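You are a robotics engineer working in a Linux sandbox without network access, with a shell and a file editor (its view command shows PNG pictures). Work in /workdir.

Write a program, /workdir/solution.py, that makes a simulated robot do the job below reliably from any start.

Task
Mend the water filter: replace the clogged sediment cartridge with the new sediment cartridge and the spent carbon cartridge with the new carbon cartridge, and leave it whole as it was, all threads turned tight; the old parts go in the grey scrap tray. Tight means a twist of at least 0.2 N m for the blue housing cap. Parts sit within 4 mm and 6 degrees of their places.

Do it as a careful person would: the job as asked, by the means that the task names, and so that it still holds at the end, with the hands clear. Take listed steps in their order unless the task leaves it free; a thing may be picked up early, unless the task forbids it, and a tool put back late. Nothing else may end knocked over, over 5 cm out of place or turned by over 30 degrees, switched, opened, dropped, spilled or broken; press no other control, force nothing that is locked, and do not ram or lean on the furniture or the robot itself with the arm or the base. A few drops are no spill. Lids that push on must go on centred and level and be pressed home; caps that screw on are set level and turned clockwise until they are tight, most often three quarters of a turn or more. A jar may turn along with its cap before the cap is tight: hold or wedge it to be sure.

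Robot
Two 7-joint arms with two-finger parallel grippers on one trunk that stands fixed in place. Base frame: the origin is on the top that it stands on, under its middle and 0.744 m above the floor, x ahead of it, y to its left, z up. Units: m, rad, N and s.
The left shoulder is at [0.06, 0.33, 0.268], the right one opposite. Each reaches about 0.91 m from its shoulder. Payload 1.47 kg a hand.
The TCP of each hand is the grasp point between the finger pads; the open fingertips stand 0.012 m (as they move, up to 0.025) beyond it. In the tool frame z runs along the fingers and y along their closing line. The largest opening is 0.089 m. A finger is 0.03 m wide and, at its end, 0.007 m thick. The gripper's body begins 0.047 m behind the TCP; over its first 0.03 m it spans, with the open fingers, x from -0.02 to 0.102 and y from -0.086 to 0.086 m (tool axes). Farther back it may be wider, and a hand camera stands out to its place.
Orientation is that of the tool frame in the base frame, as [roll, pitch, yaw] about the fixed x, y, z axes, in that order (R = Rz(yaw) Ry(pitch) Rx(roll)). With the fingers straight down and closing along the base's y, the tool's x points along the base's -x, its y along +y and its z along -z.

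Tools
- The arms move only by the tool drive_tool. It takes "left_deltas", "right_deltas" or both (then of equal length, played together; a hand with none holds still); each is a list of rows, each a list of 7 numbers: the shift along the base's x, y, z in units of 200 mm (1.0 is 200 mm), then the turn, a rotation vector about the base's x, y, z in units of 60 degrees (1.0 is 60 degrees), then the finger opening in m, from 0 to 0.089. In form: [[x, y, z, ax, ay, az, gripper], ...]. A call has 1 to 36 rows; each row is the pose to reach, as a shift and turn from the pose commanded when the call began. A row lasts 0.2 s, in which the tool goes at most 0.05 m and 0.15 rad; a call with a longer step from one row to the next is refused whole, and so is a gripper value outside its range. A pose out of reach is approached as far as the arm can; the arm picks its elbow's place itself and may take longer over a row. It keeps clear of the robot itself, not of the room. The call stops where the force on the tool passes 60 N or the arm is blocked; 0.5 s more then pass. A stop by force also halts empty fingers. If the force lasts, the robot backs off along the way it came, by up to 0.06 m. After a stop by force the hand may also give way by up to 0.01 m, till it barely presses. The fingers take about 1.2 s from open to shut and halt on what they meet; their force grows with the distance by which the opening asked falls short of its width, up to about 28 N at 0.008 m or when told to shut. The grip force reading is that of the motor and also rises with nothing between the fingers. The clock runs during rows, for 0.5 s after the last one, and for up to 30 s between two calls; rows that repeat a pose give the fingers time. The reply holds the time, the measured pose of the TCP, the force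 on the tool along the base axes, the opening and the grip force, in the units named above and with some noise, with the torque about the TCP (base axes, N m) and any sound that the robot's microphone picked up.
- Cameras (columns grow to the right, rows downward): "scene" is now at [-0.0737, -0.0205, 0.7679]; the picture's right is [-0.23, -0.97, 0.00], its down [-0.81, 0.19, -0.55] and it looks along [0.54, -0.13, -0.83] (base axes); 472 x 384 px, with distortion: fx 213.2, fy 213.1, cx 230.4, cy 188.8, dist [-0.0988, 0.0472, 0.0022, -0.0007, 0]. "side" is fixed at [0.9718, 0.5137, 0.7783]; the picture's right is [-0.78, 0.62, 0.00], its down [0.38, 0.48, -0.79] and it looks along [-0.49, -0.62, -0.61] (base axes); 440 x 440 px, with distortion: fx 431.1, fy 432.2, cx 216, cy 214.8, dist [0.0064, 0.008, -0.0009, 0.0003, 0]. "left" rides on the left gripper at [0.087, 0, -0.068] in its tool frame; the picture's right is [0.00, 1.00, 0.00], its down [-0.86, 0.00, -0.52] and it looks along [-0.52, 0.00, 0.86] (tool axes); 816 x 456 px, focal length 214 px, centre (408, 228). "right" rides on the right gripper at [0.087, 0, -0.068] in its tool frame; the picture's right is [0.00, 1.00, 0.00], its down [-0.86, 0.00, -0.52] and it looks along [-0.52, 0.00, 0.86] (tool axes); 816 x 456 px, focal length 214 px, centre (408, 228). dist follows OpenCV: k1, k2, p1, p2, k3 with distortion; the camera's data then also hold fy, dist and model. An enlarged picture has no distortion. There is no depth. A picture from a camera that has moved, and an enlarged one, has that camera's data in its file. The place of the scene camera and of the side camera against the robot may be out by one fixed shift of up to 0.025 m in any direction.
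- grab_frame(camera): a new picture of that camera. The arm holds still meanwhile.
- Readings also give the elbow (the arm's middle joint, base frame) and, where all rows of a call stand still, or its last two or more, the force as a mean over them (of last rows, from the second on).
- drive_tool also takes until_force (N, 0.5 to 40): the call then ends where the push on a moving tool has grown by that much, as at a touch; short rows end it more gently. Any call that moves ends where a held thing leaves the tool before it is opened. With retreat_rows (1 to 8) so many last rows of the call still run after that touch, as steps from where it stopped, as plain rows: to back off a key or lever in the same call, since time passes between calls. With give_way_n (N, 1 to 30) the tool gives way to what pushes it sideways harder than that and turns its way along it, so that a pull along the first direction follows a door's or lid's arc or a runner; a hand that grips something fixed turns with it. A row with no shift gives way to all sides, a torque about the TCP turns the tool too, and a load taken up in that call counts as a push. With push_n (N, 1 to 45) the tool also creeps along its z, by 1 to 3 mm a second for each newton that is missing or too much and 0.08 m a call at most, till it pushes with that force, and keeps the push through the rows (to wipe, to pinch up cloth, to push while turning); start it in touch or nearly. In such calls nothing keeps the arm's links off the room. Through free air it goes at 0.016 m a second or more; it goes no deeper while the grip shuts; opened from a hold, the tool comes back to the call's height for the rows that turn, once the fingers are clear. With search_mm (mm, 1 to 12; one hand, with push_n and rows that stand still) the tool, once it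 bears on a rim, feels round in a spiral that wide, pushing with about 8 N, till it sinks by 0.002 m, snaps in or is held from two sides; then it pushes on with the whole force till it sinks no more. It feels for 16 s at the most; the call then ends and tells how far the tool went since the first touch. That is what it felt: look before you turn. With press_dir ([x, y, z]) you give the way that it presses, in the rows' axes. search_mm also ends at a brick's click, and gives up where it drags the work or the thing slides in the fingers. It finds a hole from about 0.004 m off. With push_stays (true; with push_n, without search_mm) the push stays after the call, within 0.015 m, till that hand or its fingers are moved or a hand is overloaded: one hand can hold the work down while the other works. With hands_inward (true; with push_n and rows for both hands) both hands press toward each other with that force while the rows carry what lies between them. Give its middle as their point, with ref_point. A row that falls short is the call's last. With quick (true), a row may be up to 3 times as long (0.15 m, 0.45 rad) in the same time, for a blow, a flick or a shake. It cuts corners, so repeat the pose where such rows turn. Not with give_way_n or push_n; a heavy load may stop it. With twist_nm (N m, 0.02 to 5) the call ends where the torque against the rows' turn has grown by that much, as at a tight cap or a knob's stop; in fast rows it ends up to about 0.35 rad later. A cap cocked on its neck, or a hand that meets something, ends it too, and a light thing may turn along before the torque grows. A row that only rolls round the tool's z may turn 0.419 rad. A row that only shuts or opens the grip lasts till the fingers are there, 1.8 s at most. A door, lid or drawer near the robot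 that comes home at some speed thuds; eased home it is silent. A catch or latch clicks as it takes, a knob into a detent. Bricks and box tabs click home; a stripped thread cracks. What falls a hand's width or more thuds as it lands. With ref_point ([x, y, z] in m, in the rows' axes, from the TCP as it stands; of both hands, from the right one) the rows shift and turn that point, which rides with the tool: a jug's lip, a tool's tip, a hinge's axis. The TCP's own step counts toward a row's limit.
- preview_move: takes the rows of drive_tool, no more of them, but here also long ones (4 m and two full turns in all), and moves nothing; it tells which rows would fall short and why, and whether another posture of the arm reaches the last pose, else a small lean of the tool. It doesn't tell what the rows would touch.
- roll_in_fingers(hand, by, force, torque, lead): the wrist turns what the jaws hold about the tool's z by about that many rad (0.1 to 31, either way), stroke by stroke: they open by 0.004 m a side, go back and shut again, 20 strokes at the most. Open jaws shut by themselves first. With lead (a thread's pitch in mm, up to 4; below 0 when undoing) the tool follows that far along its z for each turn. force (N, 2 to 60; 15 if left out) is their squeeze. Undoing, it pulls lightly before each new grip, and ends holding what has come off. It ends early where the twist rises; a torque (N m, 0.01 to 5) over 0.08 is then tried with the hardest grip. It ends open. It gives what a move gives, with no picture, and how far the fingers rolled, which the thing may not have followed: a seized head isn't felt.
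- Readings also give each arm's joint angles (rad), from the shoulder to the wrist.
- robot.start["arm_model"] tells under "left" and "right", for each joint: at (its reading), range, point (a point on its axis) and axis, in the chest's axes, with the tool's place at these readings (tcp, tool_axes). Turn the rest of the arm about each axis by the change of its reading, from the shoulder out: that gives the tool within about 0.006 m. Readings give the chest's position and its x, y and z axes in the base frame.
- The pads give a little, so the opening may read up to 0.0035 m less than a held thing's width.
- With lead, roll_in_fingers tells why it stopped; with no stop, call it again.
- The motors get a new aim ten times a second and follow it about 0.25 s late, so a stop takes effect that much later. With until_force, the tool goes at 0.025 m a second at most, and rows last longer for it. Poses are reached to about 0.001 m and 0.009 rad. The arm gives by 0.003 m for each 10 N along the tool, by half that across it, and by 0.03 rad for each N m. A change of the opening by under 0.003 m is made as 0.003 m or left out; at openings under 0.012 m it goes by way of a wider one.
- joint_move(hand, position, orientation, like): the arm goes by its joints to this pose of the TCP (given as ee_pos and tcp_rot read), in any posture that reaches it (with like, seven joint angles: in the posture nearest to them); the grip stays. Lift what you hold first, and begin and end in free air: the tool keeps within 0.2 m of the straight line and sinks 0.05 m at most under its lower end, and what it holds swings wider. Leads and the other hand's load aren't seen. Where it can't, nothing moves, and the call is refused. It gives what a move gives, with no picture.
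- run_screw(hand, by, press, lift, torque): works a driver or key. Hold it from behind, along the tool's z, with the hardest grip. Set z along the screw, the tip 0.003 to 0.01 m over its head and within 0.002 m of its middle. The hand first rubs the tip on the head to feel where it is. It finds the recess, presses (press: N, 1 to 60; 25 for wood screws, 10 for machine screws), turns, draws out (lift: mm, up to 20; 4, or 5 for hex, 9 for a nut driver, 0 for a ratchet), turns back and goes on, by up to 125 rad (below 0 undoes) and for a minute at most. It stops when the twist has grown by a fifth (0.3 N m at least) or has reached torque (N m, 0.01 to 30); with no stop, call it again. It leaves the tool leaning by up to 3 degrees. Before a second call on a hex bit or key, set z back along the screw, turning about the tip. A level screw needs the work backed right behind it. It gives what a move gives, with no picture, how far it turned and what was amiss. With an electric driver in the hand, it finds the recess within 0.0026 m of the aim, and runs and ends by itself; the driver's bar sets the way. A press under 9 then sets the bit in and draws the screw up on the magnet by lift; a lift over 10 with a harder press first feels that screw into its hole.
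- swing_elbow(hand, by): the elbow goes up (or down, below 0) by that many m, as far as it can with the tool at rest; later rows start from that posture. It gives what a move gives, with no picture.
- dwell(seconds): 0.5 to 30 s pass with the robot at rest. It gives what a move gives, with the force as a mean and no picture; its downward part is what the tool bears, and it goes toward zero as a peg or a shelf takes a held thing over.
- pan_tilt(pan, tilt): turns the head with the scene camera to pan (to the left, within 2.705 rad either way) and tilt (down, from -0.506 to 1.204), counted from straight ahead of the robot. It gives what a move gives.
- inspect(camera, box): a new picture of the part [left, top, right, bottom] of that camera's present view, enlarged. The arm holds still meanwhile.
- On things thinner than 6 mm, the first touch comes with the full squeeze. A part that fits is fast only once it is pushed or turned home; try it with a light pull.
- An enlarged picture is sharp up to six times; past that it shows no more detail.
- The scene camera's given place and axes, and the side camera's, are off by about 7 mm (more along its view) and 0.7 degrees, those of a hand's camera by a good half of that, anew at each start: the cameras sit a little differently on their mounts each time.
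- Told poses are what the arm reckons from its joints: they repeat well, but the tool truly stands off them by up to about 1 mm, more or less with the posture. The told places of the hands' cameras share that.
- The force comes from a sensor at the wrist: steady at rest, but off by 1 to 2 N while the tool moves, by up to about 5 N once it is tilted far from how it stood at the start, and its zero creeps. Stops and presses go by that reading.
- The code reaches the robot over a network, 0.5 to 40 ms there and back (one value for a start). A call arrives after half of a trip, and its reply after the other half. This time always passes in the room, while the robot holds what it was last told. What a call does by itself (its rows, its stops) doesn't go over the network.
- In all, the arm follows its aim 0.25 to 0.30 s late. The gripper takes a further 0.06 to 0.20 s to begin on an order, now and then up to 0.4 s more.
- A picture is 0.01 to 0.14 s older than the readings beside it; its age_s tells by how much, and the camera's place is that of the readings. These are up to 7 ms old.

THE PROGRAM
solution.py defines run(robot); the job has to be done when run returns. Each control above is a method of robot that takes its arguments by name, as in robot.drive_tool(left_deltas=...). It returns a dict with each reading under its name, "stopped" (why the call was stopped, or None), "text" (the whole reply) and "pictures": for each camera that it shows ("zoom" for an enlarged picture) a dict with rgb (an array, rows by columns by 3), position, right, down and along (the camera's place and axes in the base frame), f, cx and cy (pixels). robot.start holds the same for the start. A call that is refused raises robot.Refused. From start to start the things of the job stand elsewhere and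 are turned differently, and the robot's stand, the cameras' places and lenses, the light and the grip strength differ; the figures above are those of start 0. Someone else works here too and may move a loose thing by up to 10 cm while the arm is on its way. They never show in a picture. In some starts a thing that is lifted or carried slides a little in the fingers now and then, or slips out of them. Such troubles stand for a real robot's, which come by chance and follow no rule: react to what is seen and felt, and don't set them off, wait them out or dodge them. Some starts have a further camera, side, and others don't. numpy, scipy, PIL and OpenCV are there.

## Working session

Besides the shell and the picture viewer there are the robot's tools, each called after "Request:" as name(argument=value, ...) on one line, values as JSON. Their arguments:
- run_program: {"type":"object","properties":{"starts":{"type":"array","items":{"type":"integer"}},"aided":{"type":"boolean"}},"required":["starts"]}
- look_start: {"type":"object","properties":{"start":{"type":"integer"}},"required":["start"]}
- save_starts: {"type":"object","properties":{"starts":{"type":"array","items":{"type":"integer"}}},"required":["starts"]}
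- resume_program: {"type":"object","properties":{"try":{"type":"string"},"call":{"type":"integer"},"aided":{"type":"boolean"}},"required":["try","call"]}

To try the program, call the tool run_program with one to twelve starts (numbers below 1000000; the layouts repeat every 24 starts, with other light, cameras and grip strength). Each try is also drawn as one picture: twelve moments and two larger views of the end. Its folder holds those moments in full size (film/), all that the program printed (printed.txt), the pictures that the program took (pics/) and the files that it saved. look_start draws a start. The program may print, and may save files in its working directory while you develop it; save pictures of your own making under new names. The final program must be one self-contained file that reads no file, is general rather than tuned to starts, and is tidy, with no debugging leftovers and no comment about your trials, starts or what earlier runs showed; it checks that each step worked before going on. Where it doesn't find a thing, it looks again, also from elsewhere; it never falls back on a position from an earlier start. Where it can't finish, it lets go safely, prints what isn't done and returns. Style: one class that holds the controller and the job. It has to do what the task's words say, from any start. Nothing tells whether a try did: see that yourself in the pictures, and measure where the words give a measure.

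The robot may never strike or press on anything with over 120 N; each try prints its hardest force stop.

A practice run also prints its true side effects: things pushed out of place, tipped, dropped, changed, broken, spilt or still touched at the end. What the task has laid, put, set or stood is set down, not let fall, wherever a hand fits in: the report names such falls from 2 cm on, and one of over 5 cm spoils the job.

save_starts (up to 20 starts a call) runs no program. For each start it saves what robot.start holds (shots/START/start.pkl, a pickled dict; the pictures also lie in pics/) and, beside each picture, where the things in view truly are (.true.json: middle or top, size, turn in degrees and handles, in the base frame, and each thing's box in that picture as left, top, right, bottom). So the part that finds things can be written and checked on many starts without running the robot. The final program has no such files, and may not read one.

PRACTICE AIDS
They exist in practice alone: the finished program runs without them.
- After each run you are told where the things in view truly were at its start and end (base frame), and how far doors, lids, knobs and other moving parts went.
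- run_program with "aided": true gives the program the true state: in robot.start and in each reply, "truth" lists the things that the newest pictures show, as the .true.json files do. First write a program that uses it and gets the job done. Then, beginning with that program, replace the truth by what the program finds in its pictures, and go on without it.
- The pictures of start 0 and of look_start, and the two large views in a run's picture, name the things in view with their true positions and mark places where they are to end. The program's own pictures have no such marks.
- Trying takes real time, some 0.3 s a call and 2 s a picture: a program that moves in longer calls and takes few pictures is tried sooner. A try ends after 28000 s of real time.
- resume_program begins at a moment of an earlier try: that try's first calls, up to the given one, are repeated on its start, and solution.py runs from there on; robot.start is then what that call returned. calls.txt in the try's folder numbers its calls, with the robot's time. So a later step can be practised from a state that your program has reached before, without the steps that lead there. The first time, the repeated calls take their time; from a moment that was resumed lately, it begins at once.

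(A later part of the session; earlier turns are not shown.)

```bash
cd /workdir && ls && wc -l src/*.py && cat src/00_head.py src/10_motion.py
```

```text
base.py
data
dev.py
ds.py
e1.py
ed.py
exp1.py
exp2.py
exp3.py
exp4.py
exp5.py
exp6.py
final.py
h.py
lg.sh
m2.py
mk.sh
mont.py
pics
runs
shots
solution.py
src
src_old
start0
t1.py
t2.py
t3.py
t4.py
t5.py
t6.py
t7.py
tab.py
v
  208 src/00_head.py
  151 src/10_motion.py
  150 src/20_model.py
  194 src/30_vision.py
  192 src/40_find.py
  117 src/50_look.py
  269 src/60_handle.py
  219 src/70_job.py
 1500 total
"""Replaces the sediment and carbon cartridges of a three stage water filter.

The hand cameras find the parts by matching the outlines of turned shapes in several views.
Grasps and paths are chosen against a model of what stands on the table, and each step is
checked by sight or touch before the next one begins.
"""
import itertools
import warnings
from types import SimpleNamespace

import cv2
import numpy as np
from scipy.optimize import least_squares
from scipy.spatial.transform import Rotation

# The robot (m, rad).
SHOULDER = {"left": np.array([0.06, 0.33, 0.268]), "right": np.array([0.06, -0.33, 0.268])}
OTHER = {"left": "right", "right": "left"}
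UPPER_ARM, FOREARM = 0.298, 0.351
WRIST_BACK, WRIST_ASIDE = 0.247, 0.076
WIDEST = 0.089
HAND_CAMERA = np.array([0.087, 0.0, -0.068])
UP = np.array([0.0, 0.0, 1.0])
FINGERS_DOWN = np.diag([1.0, -1.0, -1.0])

# Poses of the right hand, mirrored for the left: azimuth and distance from the shoulder, height,
# lean to the side, lean inward, and roll (0 with the camera pointing outward).
REST = (-0.55, 0.38, 0.42, 0.0, 0.0, 0.0)
SURVEY = [(-0.25, 0.33, 0.38, 0.0, -0.35, 0.0), (-0.2, 0.56, 0.38, 0.0, -0.3, 0.0),
          (0.4, 0.58, 0.38, 0.0, -0.45, 0.0), (0.85, 0.33, 0.38, 0.0, 0.0, 0.0)]
MIRROR = {"left": np.array([-1, 1, 1, -1, 1, -1]), "right": np.ones(6)}

# The parts' proportions (m); all are multiplied by the scale measured on the filter.
LENGTH, RADIUS, BORE = 0.120, 0.0221, 0.0074
CAP_HEIGHT, CAP_RADIUS = 0.068, 0.0323
KNOB_HEIGHT, KNOB_RADIUS = 0.021, 0.0202
SPACING = 0.0843
SEAT_HEIGHT, RIM_HEIGHT, CAP_MIDDLE = 0.031, 0.122, 0.145
HOUSING_RADIUS = 0.029
INLET = (-0.36, 0.04, 0.052)

# The other things on the table (m).
TRAY_HALF_SIZES, LEAFLET_HEIGHT = (0.102, 0.131, 0.018), 0.275

# The thread's rise per radian and in all (m), and the twist that the caps are turned to (N m).
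THREAD_LEAD, THREAD_DEPTH = 0.004 / (2 * np.pi), 0.008
TIGHT = 0.4

# How deep a knob is gripped (m), and how far the wrist rolls to each side in a stroke (rad).
KNOB_BITE, STROKE = 0.016, 2.3

# How the cartridges look: the colour of the body, that of the ends, and the ends' chamfer.
LOOKS = {"new sediment cartridge": ("white", "white", 0.002),
         "new carbon cartridge": ("black", "green", 0.0),
         "clogged sediment cartridge": ("brown", "brown", 0.002),
         "spent carbon cartridge": ("grey", "green", 0.0)}

# What a shape is recognised by: two kinds of edges, then colours. A shape's score is the product
# of its cues' scores; those listed with a floor and a power count for less than the others.
CUES = ["ring", "side", "blue", "green", "black", "white", "brown", "grey", "hollow"]
CUE_WEIGHTS = {"ring": (0.1, 0.8), "side": (0.1, 0.5), "hollow": (0.1, 0.5)}
RECOGNISED = 0.2

# The table map: its corner, cell size and cell counts along x and y.
MAP_CORNER, MAP_CELL, MAP_SHAPE = np.array([-0.1, -0.8]), 0.004, (290, 400)


def unit(v):
    return v / np.maximum(np.linalg.norm(v, axis=-1, keepdims=True), 1e-9)


def turn(rotvec):
    return Rotation.from_rotvec(rotvec).as_matrix()


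def rotvec(matrix):
    return Rotation.from_matrix(matrix).as_rotvec()


def heading(angle):
    return np.stack([np.cos(angle), np.sin(angle), 0 * angle], axis=-1)


def frame_about(axis):
    """Axes whose z is the given one and whose x is level."""
    x = unit(np.cross(UP, axis) + [1e-6, 0, 0])
    return np.column_stack([x, np.cross(axis, x), axis])


def to_polar(hand, pose):
    """A tool pose in the coordinates of REST; moves that are straight in these keep the elbow up."""
    position, tool = pose
    x, y, _ = position - SHOULDER[hand]
    local = turn(-np.arctan2(y, x) * UP) @ tool
    lean = unit(np.cross(-UP, local[:, 2])) * np.arccos(np.clip(-local[2, 2], -1, 1))
    camera = turn(-lean) @ local[:, 0]
    return np.array([np.arctan2(y, x), np.hypot(x, y), position[2], *lean[:2], np.arctan2(camera[1], camera[0])])


def from_polar(hand, polar):
    """The tool position and axes for one or many rows of polar coordinates."""
    azimuth, distance, height, side, inward, roll = (polar[..., i:i + 1] for i in range(6))
    position = SHOULDER[hand] * [1, 1, 0] + distance * heading(azimuth[..., 0]) + height * UP
    lean = np.concatenate([side, inward, 0 * side], axis=-1)
    return position, turn(azimuth * UP) @ turn(lean) @ turn(roll * UP) @ FINGERS_DOWN


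def solid(centre, frame, half_sizes, radius=0.0, wall=0.0):
    """A box whose upright edges are rounded out by radius; with a wall it is open at both ends."""
    return SimpleNamespace(centre=centre, frame=frame, half=np.array(half_sizes), radius=radius, wall=wall)


def distance_to(body, points):
    """The signed distance of points from a solid."""
    local = (points - body.centre).reshape(-1, 3) @ body.frame
    x, y, z = (np.abs(local) - body.half).T
    aside = np.hypot(np.maximum(x, 0), np.maximum(y, 0)) + np.minimum(np.maximum(x, y), 0) - body.radius
    if body.wall:
        aside = np.maximum(aside, -aside - body.wall)
    outside = np.hypot(np.maximum(aside, 0), np.maximum(z, 0))
    return (outside + np.minimum(np.maximum(aside, z), 0)).reshape(points.shape[:-1])


def cell_distances(mask):
    """For each cell of the map, how far it is from the nearest one outside the mask."""
    return cv2.distanceTransform(mask.astype(np.uint8), cv2.DIST_L2, 5) * MAP_CELL


def lattice(*ranges):
    return np.stack(np.meshgrid(*ranges, indexing="ij"), axis=-1)


def fingertip(width):
    """How far the fingertips stand beyond the TCP; they swing out as the jaws close."""
    return np.sqrt(0.055 ** 2 - ((width - 0.018) / 2) ** 2) - 0.030


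def hand_boxes(width):
    """The hand as boxes (x, y and z ranges in tool axes): first the jaws, then the body."""
    tip, gap = fingertip(width), width / 2
    jaw = [((-0.015, 0.015), (gap, gap + 0.008), (tip - 0.02, tip)),
           ((-0.015, 0.015), (gap, gap + 0.014), (tip - 0.045, tip - 0.02)),
           ((-0.015, 0.015), (gap, gap + 0.028), (tip - 0.056, tip - 0.045)),
           ((-0.016, 0.016), (0.0, gap + 0.041), (-0.08, tip - 0.056))]
    return jaw + [(x, (-y[1], -y[0]), z) for x, y, z in jaw] + [
        ((-0.022, 0.04), (-0.05, 0.05), (-0.077, -0.047)),
        ((-0.04, 0.04), (-0.055, 0.055), (-0.14, -0.077)),
        ((0.04, 0.112), (-0.024, 0.024), (-0.12, -0.05)),
        ((-0.042, 0.042), (-0.042, 0.042), (-0.28, -0.14))]


def hand_points(width):
    """Points on the surface of the fingers, and points on that of the rest of the hand."""
    shells = []
    for box in hand_boxes(width):
        grid = lattice(*[np.linspace(low, high, 2 + int((high - low) / 0.0199)) for low, high in box])
        shell = np.ones(grid.shape[:3], bool)
        shell[1:-1, 1:-1, 1:-1] = False
        shells.append(grid[shell])
    return np.concatenate(shells[0:3] + shells[4:7]), np.concatenate(shells[3:4] + shells[7:])[::2]


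def shape_points(kind):
    """Sample points of a part's outline and colours, one column each.

    The rows are: height on the axis, radius, place on the arc (-1 to 1), whether it is the
    far arc, the end that must face the camera (or 0), and the index of its cue in CUES.
    """
    rows = []

    def arc(height, radius, count, far=0, face=0, cue="ring"):
        for place in np.linspace(-1, 1, 2 * count + 1)[1::2]:
            rows.append((height, radius, place, far, face, CUES.index(cue)))

    def sides(heights, radius):
        rows.extend((h, radius, place, 0, 0, CUES.index("side")) for h in heights for place in (-1, 1))

    if kind == "cap":
        top = CAP_HEIGHT / 2
        shoulder = top - KNOB_HEIGHT
        for height, radius, face in ((-top, CAP_RADIUS, -1), (shoulder - 0.001, CAP_RADIUS, 1),
                                     (top - 0.001, KNOB_RADIUS, 1)):
            arc(height, radius, 9)
            arc(height, radius, 9, 1, face)
        sides(np.linspace(-top + 0.005, shoulder - 0.005, 5), CAP_RADIUS)
        sides([top - 0.005, top - 0.011], KNOB_RADIUS)
        for height in (-0.026, -0.008, 0.01):
            arc(height, CAP_RADIUS, 3, cue="blue")
        arc(top, 0.012, 3, 1, 1, "blue")
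        arc(0.0, 0.001, 1, cue="blue")
        return np.array(rows, np.float32).T

    body, ends, chamfer = LOOKS[kind]
    for end in (-1, 1):
        height = end * LENGTH / 2
        arc(height, RADIUS - chamfer, 4)
        arc(height, RADIUS - chamfer, 4, 1, end)
        for far in (0, 1):
            arc(height, BORE, 3, far, end)
            arc(height, 0.014, 2, far, end, ends)
            arc(height, 0.002, 1, far, end, "hollow")
        arc(height - end * 0.006, RADIUS, 2, cue=ends)
    sides(np.linspace(-0.05, 0.05, 6), RADIUS - 0.0005)
    for height in (-0.035, 0.0, 0.035):
        arc(height, RADIUS, 2, cue=body)
    return np.array(rows, np.float32).T


class FilterRepair:
    """The controller of both arms, and the job. A RuntimeError means that a step went wrong."""

    def __init__(self, robot):
        self.robot = robot
        self.reading = robot.start
        self.random = np.random.default_rng(0)
        self.opening = {hand: WIDEST for hand in SHOULDER}
        self.mount = {hand: np.zeros(6) for hand in SHOULDER}
        self.shapes = {kind: shape_points(kind) for kind in ["cap", *LOOKS]}
        self.hand = "left"
        self.aim = {hand: self.measured(hand) for hand in SHOULDER}
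        self.held = None
        self.scale, self.table = 1.03, 0.0
        self.filter = self.tray = None
        self.leaflet = self.plain = np.ones(MAP_SHAPE)

        def part(name, kind, slot):
            return SimpleNamespace(name=name, kind=kind, slot=slot, centre=None, axis=UP)

        self.caps = [part(f"{stage} housing's cap", "cap", slot)
                     for slot, stage in enumerate(("sediment", "carbon", "resin"))]
        self.new = [part(kind, kind, None) for kind in list(LOOKS)[:2]]
        self.old = [part(kind, kind, slot) for slot, kind in enumerate(list(LOOKS)[2:])]
        self.parts = self.caps + self.new + self.old

    # ------------------------------------------------------------------ moving the working hand

    def measured(self, hand=None):
        hand = hand or self.hand
        return (np.array(self.reading[hand + "_ee_pos"]),
                Rotation.from_euler("xyz", self.reading[hand + "_tcp_rot"]).as_matrix())

    def sensed(self, name):
        return np.array(self.reading[f"{self.hand}_{name}"])

    def rows_to(self, hand, poses):
        position, tool = self.aim[hand]
        return [[*(p - position) / 0.2, *rotvec(r @ tool.T) * 3 / np.pi, self.opening[hand]] for p, r in poses]

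    def send(self, rows, **options):
        """One call of drive_tool. Keeps track of the commanded pose and tells whether it was stopped."""
        rows = np.array(rows, float)
        self.reading = self.robot.drive_tool(**{self.hand + "_deltas": rows.tolist()}, **options)
        stopped = self.reading["stopped"] is not None
        position, tool = self.aim[self.hand]
        position, tool = position + 0.2 * rows[-1, :3], turn(rows[-1, 3:6] * np.pi / 3) @ tool
        reached, axes = self.measured()
        trust = 1.0 if stopped or "push_n" in options or np.linalg.norm(reached - position) > 0.004 else 0.25
        self.aim[self.hand] = position + trust * (reached - position), turn(trust * rotvec(axes @ tool.T)) @ tool
        if self.held and self.sensed("width") < self.held.width - 0.012:
            raise RuntimeError(f"the {self.held.part.name} slipped out of the fingers")
        return stopped

    def drive(self, poses, **options):
        return self.send(self.rows_to(self.hand, poses), **options)

    def follow(self, poses):
        for first in range(0, len(poses), 20):
            if self.drive(poses[first:first + 20]):
                raise RuntimeError(f"the arm was stopped: {self.reading['stopped']}")
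            if np.linalg.norm(self.measured()[0] - poses[first:first + 20][-1][0]) > 0.008:
                raise RuntimeError("the arm fell short of its aim")

    def move(self, position, tool=None, step=0.03, **options):
        """Goes straight to a pose, by step metres a row. Tells whether it was stopped."""
        start, axes = self.aim[self.hand]
        swing = np.zeros(3) if tool is None else rotvec(tool @ axes.T)
        count = 1 + int(max(np.linalg.norm(position - start) / step, np.linalg.norm(swing) / 0.12))
        shares = np.linspace(0, 1, min(count, 36) + 1)[1:]
        return self.drive([(start + s * (position - start), turn(s * swing) @ axes) for s in shares], **options)

    def shift(self, offset, **options):
        return self.move(self.aim[self.hand][0] + offset, **options)

    def pause(self, **options):
        return self.drive([self.aim[self.hand]] * 3, **options)

    def grip(self, opening):
        self.opening[self.hand] = min(opening, WIDEST)
        self.pause()

    def spin(self, angle, step, lead=0.0, **options):
        """Rolls the upright tool anticlockwise, by step radians a row, rising by lead metres a radian."""
        angles = np.linspace(0, angle, 2 + int(abs(angle) / step))[1:37]
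        return self.send([[0, 0, a * lead / 0.2, 0, 0, a * 3 / np.pi, self.opening[self.hand]] for a in angles],
                         **options)

    @staticmethod
    def polar_path(hand, corners, step=0.04, angle=0.125):
        """Poses along straight lines in polar coordinates, no more than step and angle apart."""
        rows = [corners[-1][None]]
        for end, start in zip(corners[::-1], corners[-2::-1]):
            positions, tools = from_polar(hand, np.linspace(start, end, 11))
            shifts = np.linalg.norm(np.diff(positions, axis=0), axis=1)
            swings = np.linalg.norm(rotvec(tools[1:] @ tools[:-1].transpose(0, 2, 1)), axis=1)
            count = int(np.ceil(10 * max(shifts.max() / step, swings.max() / angle) - 0.01))
            rows.insert(0, np.linspace(start, end, count, endpoint=False))
        rows = np.concatenate(rows)
        return from_polar(hand, rows[min(1, len(rows) - 1):])

    def route(self, hand, start, goal, hold=None):
        """The corners, in polar coordinates, of a short way between two poses that keeps clear."""
        start, goal = to_polar(hand, start), to_polar(hand, goal)
        ways = []
        for height, limit in itertools.product(np.arange(0.1, 0.51, 0.05), (1.0, 0.62, 0.54, 0.44)):
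            corners = [start, start.copy(), goal.copy(), goal]
            for corner in corners[1:3]:
                corner[1:3] = min(corner[1], limit), max(corner[2], height)
            positions, tools = self.polar_path(hand, corners, 0.025, 0.25)
            gaps = np.min(self.gaps(hand, positions, tools, hold.width if hold else WIDEST, hold), axis=0)
            stretch = np.linalg.norm(self.wrists(hand, positions, tools) - SHOULDER[hand], axis=1)
            cost = np.sum(1 + (np.maximum(0.045 - gaps, 0) / 0.008) ** 2 + (np.maximum(stretch - 0.63, 0) / 0.003) ** 2)
            ways.append((gaps.min() < -0.002, cost, corners))
            if gaps.min() > 0.045 and stretch.max() < 0.63:
                break
        blocked, _, corners = min(ways, key=lambda way: way[:2])
        return None if blocked else corners

    def travel(self, goal):
        corners = self.route(self.hand, self.measured(), goal, self.held)
        if corners is None:
            raise RuntimeError("there is no free way for the arm")
        self.follow(list(zip(*self.polar_path(self.hand, corners))))

    def sweep(self, polar):
        """Goes to REST or to a pose of SURVEY, keeping above everything on the table."""
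        goal = np.array(polar) * MIRROR[self.hand]
        if self.tray:
            return self.travel(from_polar(self.hand, goal))
        start = to_polar(self.hand, self.measured())
        raised = np.array([start[0], min(start[1], 0.58), max(start[2], goal[2]), *start[3:]])
        return self.follow(list(zip(*self.polar_path(self.hand, [start, raised, goal]))))

    def use(self, hand):
        """Makes this the working hand; the other one waits at its side."""
        if hand != self.hand:
            self.sweep(REST)
            self.hand = hand

    def in_reach(self, hand, corners):
        """Asks the robot whether the hand can follow the polar corners from where it is."""
        for spacing in (0.08, 0.12, 0.2, 0.4):
            poses = list(zip(*self.polar_path(hand, corners, spacing, 4 * spacing)))
            if len(poses) <= 36:
                break
        try:
            return "every row is in reach" in self.robot.preview_move(**{hand + "_deltas": self.rows_to(hand, poses)})
        except self.robot.Refused:
            return False
```

```bash
cd /workdir && cat src/20_model.py src/70_job.py
```

```text
    # ------------------------------------------------------------------ what stands on the table

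    def on_filter(self, slot, height, aside=0.0):
        """A point over the given housing (0 sediment, 1 carbon, 2 resin), in the parts' proportions."""
        x, y, yaw = self.filter
        return [x, y, self.table] + turn(yaw * UP) @ [(slot - 1) * SPACING, aside, height] * self.scale

    def seat(self, part, slot):
        """Where the middle of a cap or a cartridge is when it is in its place."""
        return self.on_filter(slot, CAP_MIDDLE if part.kind == "cap" else SEAT_HEIGHT + LENGTH / 2)

    def set_filter(self, pose, rises=(0.0, 0.0, 0.0)):
        """Puts the filter at (x, y, yaw) with the parts in it; rises tell how high the caps stand."""
        self.filter = np.array(pose)
        for part in self.parts:
            if part.slot is not None:
                part.centre = self.seat(part, part.slot) + (part.kind == "cap") * rises[part.slot] * UP
                part.axis = UP

    def vacant_slots(self, part):
        """The housings that the part could have fallen onto or into."""
        rivals = [other for other in (self.caps if part.kind == "cap" else self.parts) if other is not part]
        return [slot for slot in range(3) if all(other.slot != slot for other in rivals)]

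    def in_tray(self, part):
        local = np.abs((part.centre - self.tray.centre) @ self.tray.frame)
        foot = part.centre[2] - self.underside(part, part.axis) - self.table
        return part.slot is None and np.all(local[:2] < self.tray.half[:2] - 0.015) and foot < 0.015

    def size(self, part):
        """Half the part's length, and its radius."""
        return np.array([CAP_HEIGHT / 2, CAP_RADIUS] if part.kind == "cap" else [LENGTH / 2, RADIUS]) * self.scale

    def underside(self, part, axis):
        """How far the part's lowest point is below its middle."""
        half, radius = self.size(part)
        return half * np.abs(axis[..., 2]) + radius * np.hypot(axis[..., 0], axis[..., 1])

    def solids(self, without=None):
        """Everything known on the table but the given part."""
        s, frame, level = self.scale, turn(self.filter[2] * UP), np.eye(3)
        mast = self.robot.start["pictures"]["scene"]["position"] * np.array([0.3, 0.3, 0.0])
        bodies = [solid(mast, level, (0, 0, 0.8), 0.06),
                  solid(self.on_filter(1.06, 0.015, 0.012), frame, (0.136 * s, 0.058 * s, 0.016 * s)),
                  solid(self.on_filter(2.4, 0.06, 0.07), frame, (0, 0.025 * s, 0.06 * s), 0.012),
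                  solid(self.on_filter(*INLET), frame, (0, 0, 0.015 * s), 0.009)]
        for slot in range(3):
            bodies.append(solid(self.on_filter(slot, RIM_HEIGHT / 2), frame, (0, 0, RIM_HEIGHT * s / 2),
                                HOUSING_RADIUS * s, 0.003))
        for shoulder in SHOULDER.values():
            foot = shoulder * [1, 1, 0]
            bodies += [solid(foot, level, (0.08, 0.08, 0.004)), solid(foot, level, (0, 0, 0.02), 0.063),
                       solid(foot, level, (0, 0, 0.3), 0.052)]
        for part in self.parts:
            if part is not without and part.centre is not None:
                (half, radius), frame = self.size(part), frame_about(part.axis)
                knob = KNOB_HEIGHT * s / 2 if part.kind == "cap" else 0.0
                bodies.append(solid(part.centre - knob * part.axis, frame, (0, 0, half - knob), radius))
                if knob:
                    bodies.append(solid(part.centre, frame, (0, 0, half), KNOB_RADIUS * s))
        return bodies + [self.tray] if self.tray else bodies

    def clearance(self, points, without=None):
        """The points' distances from the things on the table, up to 0.1 m."""
        flat = points.reshape(-1, 3)
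        low, high = flat.min(axis=0), flat.max(axis=0)
        cells = np.clip(((flat[:, :2] - MAP_CORNER) / MAP_CELL + 0.5).astype(int), 0, np.array(MAP_SHAPE) - 1)
        nearest = np.minimum(np.maximum(self.leaflet[tuple(cells.T)], flat[:, 2] - self.table - LEAFLET_HEIGHT), 0.1)
        for body in self.solids(without):
            extent = np.abs(body.frame) @ (body.half + [body.radius, body.radius, 0]) + 0.1
            if np.all(low < body.centre + extent) and np.all(high > body.centre - extent):
                near = np.flatnonzero(flat[:, 2] < body.centre[2] + extent[2])
                for i in (1, 0):
                    near = near[np.abs(flat[near, i] - body.centre[i]) < extent[i]]
                nearest[near] = np.minimum(nearest[near], distance_to(body, flat[near]))
        return nearest.reshape(points.shape[:-1])

    def part_points(self, part, centre, axis):
        half, radius = self.size(part)
        ring = radius * heading(np.arange(10) * np.pi / 5)
        points = ring + np.linspace(-half, half, 5)[:, None, None] * UP
        return centre + points.reshape(-1, 3) @ frame_about(axis).T

    @staticmethod
    def wrists(hand, positions, tools):
        """About where the forearm ends at each tool pose."""
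        along = tools[:, :, 2]
        back = positions - WRIST_BACK * along
        outward = unit((back - SHOULDER[hand]) * [1, 1, 0])
        return back - WRIST_ASIDE * unit(outward - np.sum(outward * along, axis=1, keepdims=True) * along)

    def gaps(self, hand, positions, tools, width, hold=None, without=None):
        """At each tool pose, the room left for the fingers, for the hand and forearm, and for the load."""
        wrist = self.wrists(hand, positions, tools)
        span = wrist - SHOULDER[hand]
        stretch = np.clip(np.linalg.norm(span, axis=1, keepdims=True), 0.1, UPPER_ARM + FOREARM)
        back = (stretch ** 2 + FOREARM ** 2 - UPPER_ARM ** 2) / (2 * stretch)
        span = unit(span)
        to_elbow = np.sqrt(np.abs(FOREARM ** 2 - back ** 2)) * unit(UP - span[:, 2:] * span) - back * span
        forearm = wrist[:, None] + np.linspace(0, 0.6, 4)[:, None] * to_elbow[:, None]

        def room(points):
            points = positions[:, None] + points @ tools.transpose(0, 2, 1)
            return np.minimum(self.clearance(points, without), points[..., 2] - self.table).min(axis=1)

        without = hold.part if hold else without
        fingers, body = map(room, hand_points(width))
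        rooms = [fingers, np.minimum(body, self.clearance(forearm, without).min(axis=1) - 0.05)]
        return rooms + [room(self.part_points(hold.part, hold.centre, hold.axis))] if hold else rooms

    def strain(self, hand, positions, tools):
        """How awkward each tool pose is for the arm: 0 if easy, infinite if out of reach."""
        span = self.wrists(hand, positions, tools) - SHOULDER[hand]
        stretch = np.linalg.norm(span, axis=1)
        polar = np.array([to_polar(hand, pose) for pose in zip(positions, tools)])
        lean, roll = np.hypot(polar[:, 3], polar[:, 4]), np.abs(polar[:, 5])
        cost = ((np.maximum(stretch - 0.59, 0) / 0.04) ** 2 + (np.maximum(roll - 2.0, 0) / 0.6) ** 2
                + 0.02 * roll ** 2 + 0.5 * lean ** 2 + 0.3 * polar[:, 3] ** 2)
        return np.where((stretch < UPPER_ARM + FOREARM - 0.003) & (roll < 2.9) & (lean < 1.3), cost, np.inf)

    def crowding(self, hand, positions, tools, width, without):
        """How near the hand comes to things at each tool pose: 0 if clear, infinite if it touches."""
        fingers, body = self.gaps(hand, positions, tools, width, without=without)
        cost = 2 * np.maximum(1 - fingers / 0.008, 0) ** 2 + 4 * np.maximum(1 - body / 0.035, 0) ** 2
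        return np.where((fingers > 0.0005) & (body > 0.004), cost, np.inf)

    def free_spots(self, part, hands, toward, count=8):
        """Roomy places on the bare table that the hands reach, the nearer to a point the better."""
        corners = [self.tray.centre + self.tray.frame @ (self.tray.half * [x, y, 0]) for x in (-1, 1) for y in (-1, 1)]
        known = corners + [self.on_filter(-0.5, 0), self.on_filter(2.5, 0), *SHOULDER.values()]
        known += [other.centre for other in self.parts if other.centre is not None]
        within = np.zeros(MAP_SHAPE, np.uint8)
        cells = ((np.array(known)[:, :2] - MAP_CORNER) / MAP_CELL)[:, ::-1].astype(np.int32)
        cv2.fillConvexPoly(within, cv2.convexHull(cells), 1)
        inset = cell_distances(within)
        points, plain, inset = (a[::3, ::3][inset[::3, ::3] > 0.01] for a in (self.map_points(0), self.plain, inset))
        room = self.clearance(points + 0.025 * UP, part)
        cost = (np.linalg.norm((points - toward)[:, :2], axis=1) + 5 * np.maximum(0.09 - room, 0)
                + 10 * np.maximum(0.045 - plain, 0) + 3 * np.maximum(0.07 - inset, 0))
        for hand in hands:
            away = np.linalg.norm((points - SHOULDER[hand])[:, :2], axis=1)
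            cost += 6 * np.maximum(np.abs(away - 0.46) - 0.15, 0)
        cost[room < self.size(part)[1] + 0.015] = np.inf
        spots = []
        while len(spots) < count and np.isfinite(cost.min()):
            best = np.argmin(cost)
            spots.append((points[best], 3 * cost[best]))
            cost[np.linalg.norm(points - points[best], axis=1) < 0.06] = np.inf
        return spots

    # ------------------------------------------------------------------ where parts can go

    def goal(self, part, foot, cost, axis=UP, tray=None):
        return SimpleNamespace(centre=foot + self.underside(part, axis) * UP, axis=axis, slot=None, tray=tray, cost=cost)

    def table_goals(self, part, hands, toward):
        """Places to stand a part on; a cap that is upside down is first laid on its side."""
        axes = heading(np.arange(6) * np.pi / 3) if part.kind == "cap" and part.axis[2] < -0.5 else [UP]
        return [self.goal(part, *spot, axis) for spot in self.free_spots(part, hands, toward) for axis in axes]

    def tray_goals(self, part):
        goals = []
        for x, y in itertools.product((-0.045, 0.0, 0.045), (-0.075, -0.045, 0.045, 0.075)):
            foot = self.tray.centre + self.tray.frame @ [x, y, 0.004 - self.tray.half[2]]
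            room = self.clearance(foot + 0.02 * UP, part)
            if room > self.size(part)[1] + 0.015:
                goals.append(self.goal(part, foot, 30 * max(0.07 - room, 0), tray=self.tray))
        return goals

    def slot_goals(self, part, slot):
        return [SimpleNamespace(centre=self.seat(part, slot), axis=UP, slot=slot, tray=None, cost=0.0)]

    @staticmethod
    def nearest_hand(point):
        return min(SHOULDER, key=lambda hand: np.linalg.norm((point - SHOULDER[hand])[:2]))

    def take(self, part, goals_for):
        """Picks a part up so that it can go to one of its goals, standing it elsewhere first if need be."""
        for _ in range(5):
            if part.slot is None:
                views = self.locate(part)
            if part.slot is not None:
                views = self.look_at_filter(part.slot)
            goals = goals_for(part)
            plan = self.plan(part, goals) if part.axis[2] > 0.99 else None
            if plan:
                return self.pick(plan, views)
            self.restand(part, views, goals[0].centre if goals else part.centre)
        raise RuntimeError(f"the {part.name} cannot be held the right way")

    def restand(self, part, views, toward):
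        """Stands a part on a free spot, if possible one that suits the hand nearest to a point."""
        first = self.nearest_hand(part.centre)
        for hands, near in (([first, self.nearest_hand(toward)], (toward + part.centre) / 2), ([first], part.centre)):
            goals = self.table_goals(part, hands, near)
            plan = self.plan(part, goals)
            if plan:
                self.pick(plan, views)
                return self.set_down(lambda _: goals)
        raise RuntimeError(f"no hand can grip the {part.name} where it is")

    # ------------------------------------------------------------------ threads

    def roll(self):
        return to_polar(self.hand, self.aim[self.hand])[5]

    def knob_pose(self, cap, roll):
        """The hold on the knob of a cap that is on its housing, and the tool pose for it at a roll."""
        hold = self.hold_of(cap, 0.0, KNOB_BITE * self.scale)
        x, y, _ = cap.centre - SHOULDER[self.hand]
        tool = turn((np.arctan2(y, x) + roll) * UP) @ FINGERS_DOWN
        return hold, (cap.centre - tool @ hold.centre, tool)

    def grip_knob(self, cap, roll):
        """Goes to a cap that is on its housing and grips its knob."""
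        if np.linalg.norm((cap.centre - SHOULDER[self.hand])[:2]) > 0.645:
            self.use(self.nearest_hand(cap.centre))
        views, before = self.look_at_filter(cap.slot), cap.centre
        self.travel(self.stand_off(self.knob_pose(cap, roll)[1], 0.04))
        if not self.refit_filter(views + [self.snapshot()]) or np.linalg.norm(cap.centre - before) > 0.03:
            raise RuntimeError("the filter is not where it was")
        hold, pose = self.knob_pose(cap, roll)
        self.opening[self.hand] = hold.width + 0.018
        self.close_on(hold, pose)
        return hold

    def regrip(self, cap, roll):
        """Lets the knob go, turns the wrist back to the given roll and grips the knob again."""
        hold, (position, tool) = self.knob_pose(cap, self.roll())
        self.grip(hold.width + 0.016)
        self.move(np.append(position[:2], self.aim[self.hand][0][2]), tool)
        self.spin(roll - self.roll(), 0.38)
        self.shut(hold)

    def comes_away(self):
        """Pulls lightly on the gripped cap and tells whether it follows."""
        position, before = self.measured()[0], self.sensed("ft_force")[2]
        stopped = self.shift(0.004 * UP, step=0.001, until_force=6)
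        if stopped or before - self.sensed("ft_force")[2] > 6:
            self.move(position)
            return False
        return True

    def unscrew(self, cap):
        """Unscrews a cap, stroke by stroke, and lifts it off."""
        hold = self.grip_knob(cap, -STROKE)
        self.spin(0.06, 0.02, THREAD_LEAD)
        self.spin(0.4, 0.05, THREAD_LEAD)
        for _ in range(5):
            self.spin(STROKE - self.roll(), 0.14, THREAD_LEAD)
            if self.comes_away():
                return self.lift(hold)
            self.regrip(cap, -STROKE)
        raise RuntimeError(f"the {cap.name} does not come off")

    def screw(self, cap):
        """Turns the gripped cap clockwise, stroke by stroke, until it is tight."""
        for _ in range(9):
            if self.spin(-STROKE - self.roll(), 0.13, THREAD_LEAD, twist_nm=0.25) and self.tighten():
                return
            if self.roll() < 0.5 - STROKE:
                self.regrip(cap, STROKE)
        raise RuntimeError(f"the {cap.name} does not come tight")

    def tighten(self):
        """Winds the twist on the cap up in small steps. Tells whether it has borne a tight one."""
        for _ in range(10):
            self.spin(-0.012, 0.006)
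            if -self.sensed("wrist_torque")[2] > TIGHT:
                self.pause()
                if -self.sensed("wrist_torque")[2] > 0.8 * TIGHT:
                    return True
        return False

    # ------------------------------------------------------------------ the job

    def prepare(self, slot):
        part = self.new[slot]
        views = self.locate(part)
        if part.axis[2] < 0.99:
            self.restand(part, views, self.seat(part, slot))

    def open_housing(self, slot):
        cap = self.caps[slot]
        views = self.locate(cap) if cap.slot is None else None
        if cap.slot is not None:
            self.unscrew(cap)
            self.set_down(lambda _: self.table_goals(cap, [self.hand], self.seat(cap, slot)))
        elif cap.axis[2] < 0.99 or cap.centre[2] > self.table + 0.055:
            self.restand(cap, views, self.seat(cap, slot))

    def scrap_old(self, slot):
        part = self.old[slot]
        self.take(part, self.tray_goals)
        self.set_down(self.tray_goals)
        if not self.in_tray(part):
            raise RuntimeError(f"the {part.name} is not in the tray")

    def insert_new(self, slot):
        part = self.new[slot]
        self.take(part, lambda _: self.slot_goals(part, slot))
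        self.let_go(self.set_in(slot))
        part.centre, part.axis = self.seat(part, slot), UP
        if not self.in_sight(part):
            raise RuntimeError(f"the {part.name} does not show in its housing")
        part.slot = slot

    def close_housing(self, slot):
        cap = self.caps[slot]
        if cap.slot is None:
            self.take(cap, lambda _: self.slot_goals(cap, slot))
            self.set_in(slot, THREAD_DEPTH)
            cap.centre, cap.axis, cap.slot, self.held = self.seat(cap, slot), UP, slot, None
            self.regrip(cap, STROKE)
        else:
            self.grip_knob(cap, STROKE)
        self.screw(cap)
        self.let_go(self.sensed("width") + 0.018)
        self.look_at_filter(slot)
        if abs(cap.centre[2] - self.seat(cap, slot)[2]) > 0.003:
            raise RuntimeError(f"the {cap.name} is tight but not down")

    def recover(self):
        """After a mishap: sets down what is still held, and draws the open hand clear."""
        hold = self.held
        if hold and self.sensed("width") > hold.width - 0.012:
            position, tool = self.measured()
            foot = (position + tool @ hold.centre)[2] - self.underside(hold.part, tool @ hold.axis)
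            at_filter = any(np.linalg.norm((position - self.on_filter(slot, 0))[:2]) < 0.04 for slot in range(3))
            self.shift(np.clip(self.table + (0.175 if at_filter else 0.06) - foot, 0.005, 0.12) * UP, step=0.015)
            self.check_hold()
            return self.set_down(lambda part: self.table_goals(part, [self.hand], position))
        self.let_go(max(self.sensed("width") + 0.016, 0.06))
        if hold:
            hold.part.centre[2], hold.part.axis = self.table + 0.04, UP
            self.reading = self.robot.dwell(seconds=3)
        return None

    def attempt(self, step, slot):
        """Does a step, recovering and trying again where it goes wrong. Tells whether it worked."""
        for _ in range(6):
            try:
                step(slot)
                return True
            except (RuntimeError, self.robot.Refused) as trouble:
                print(f"Trouble: {trouble}.")
            for _ in range(3):
                try:
                    self.recover()
                    break
                except (RuntimeError, self.robot.Refused) as trouble:
                    print(f"Trouble: {trouble}.")
        return False

    def work(self):
        self.survey()
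        for slot in range(2):
            self.attempt(self.prepare, slot)
        for slot in range(2):
            for step in (self.open_housing, self.scrap_old, self.insert_new, self.close_housing):
                if not self.attempt(step, slot):
                    print("FAILED", step.__name__, slot)
                    return
        self.sweep(REST)
        print("DONE")


def run(robot):
    FilterRepair(robot).work()
```

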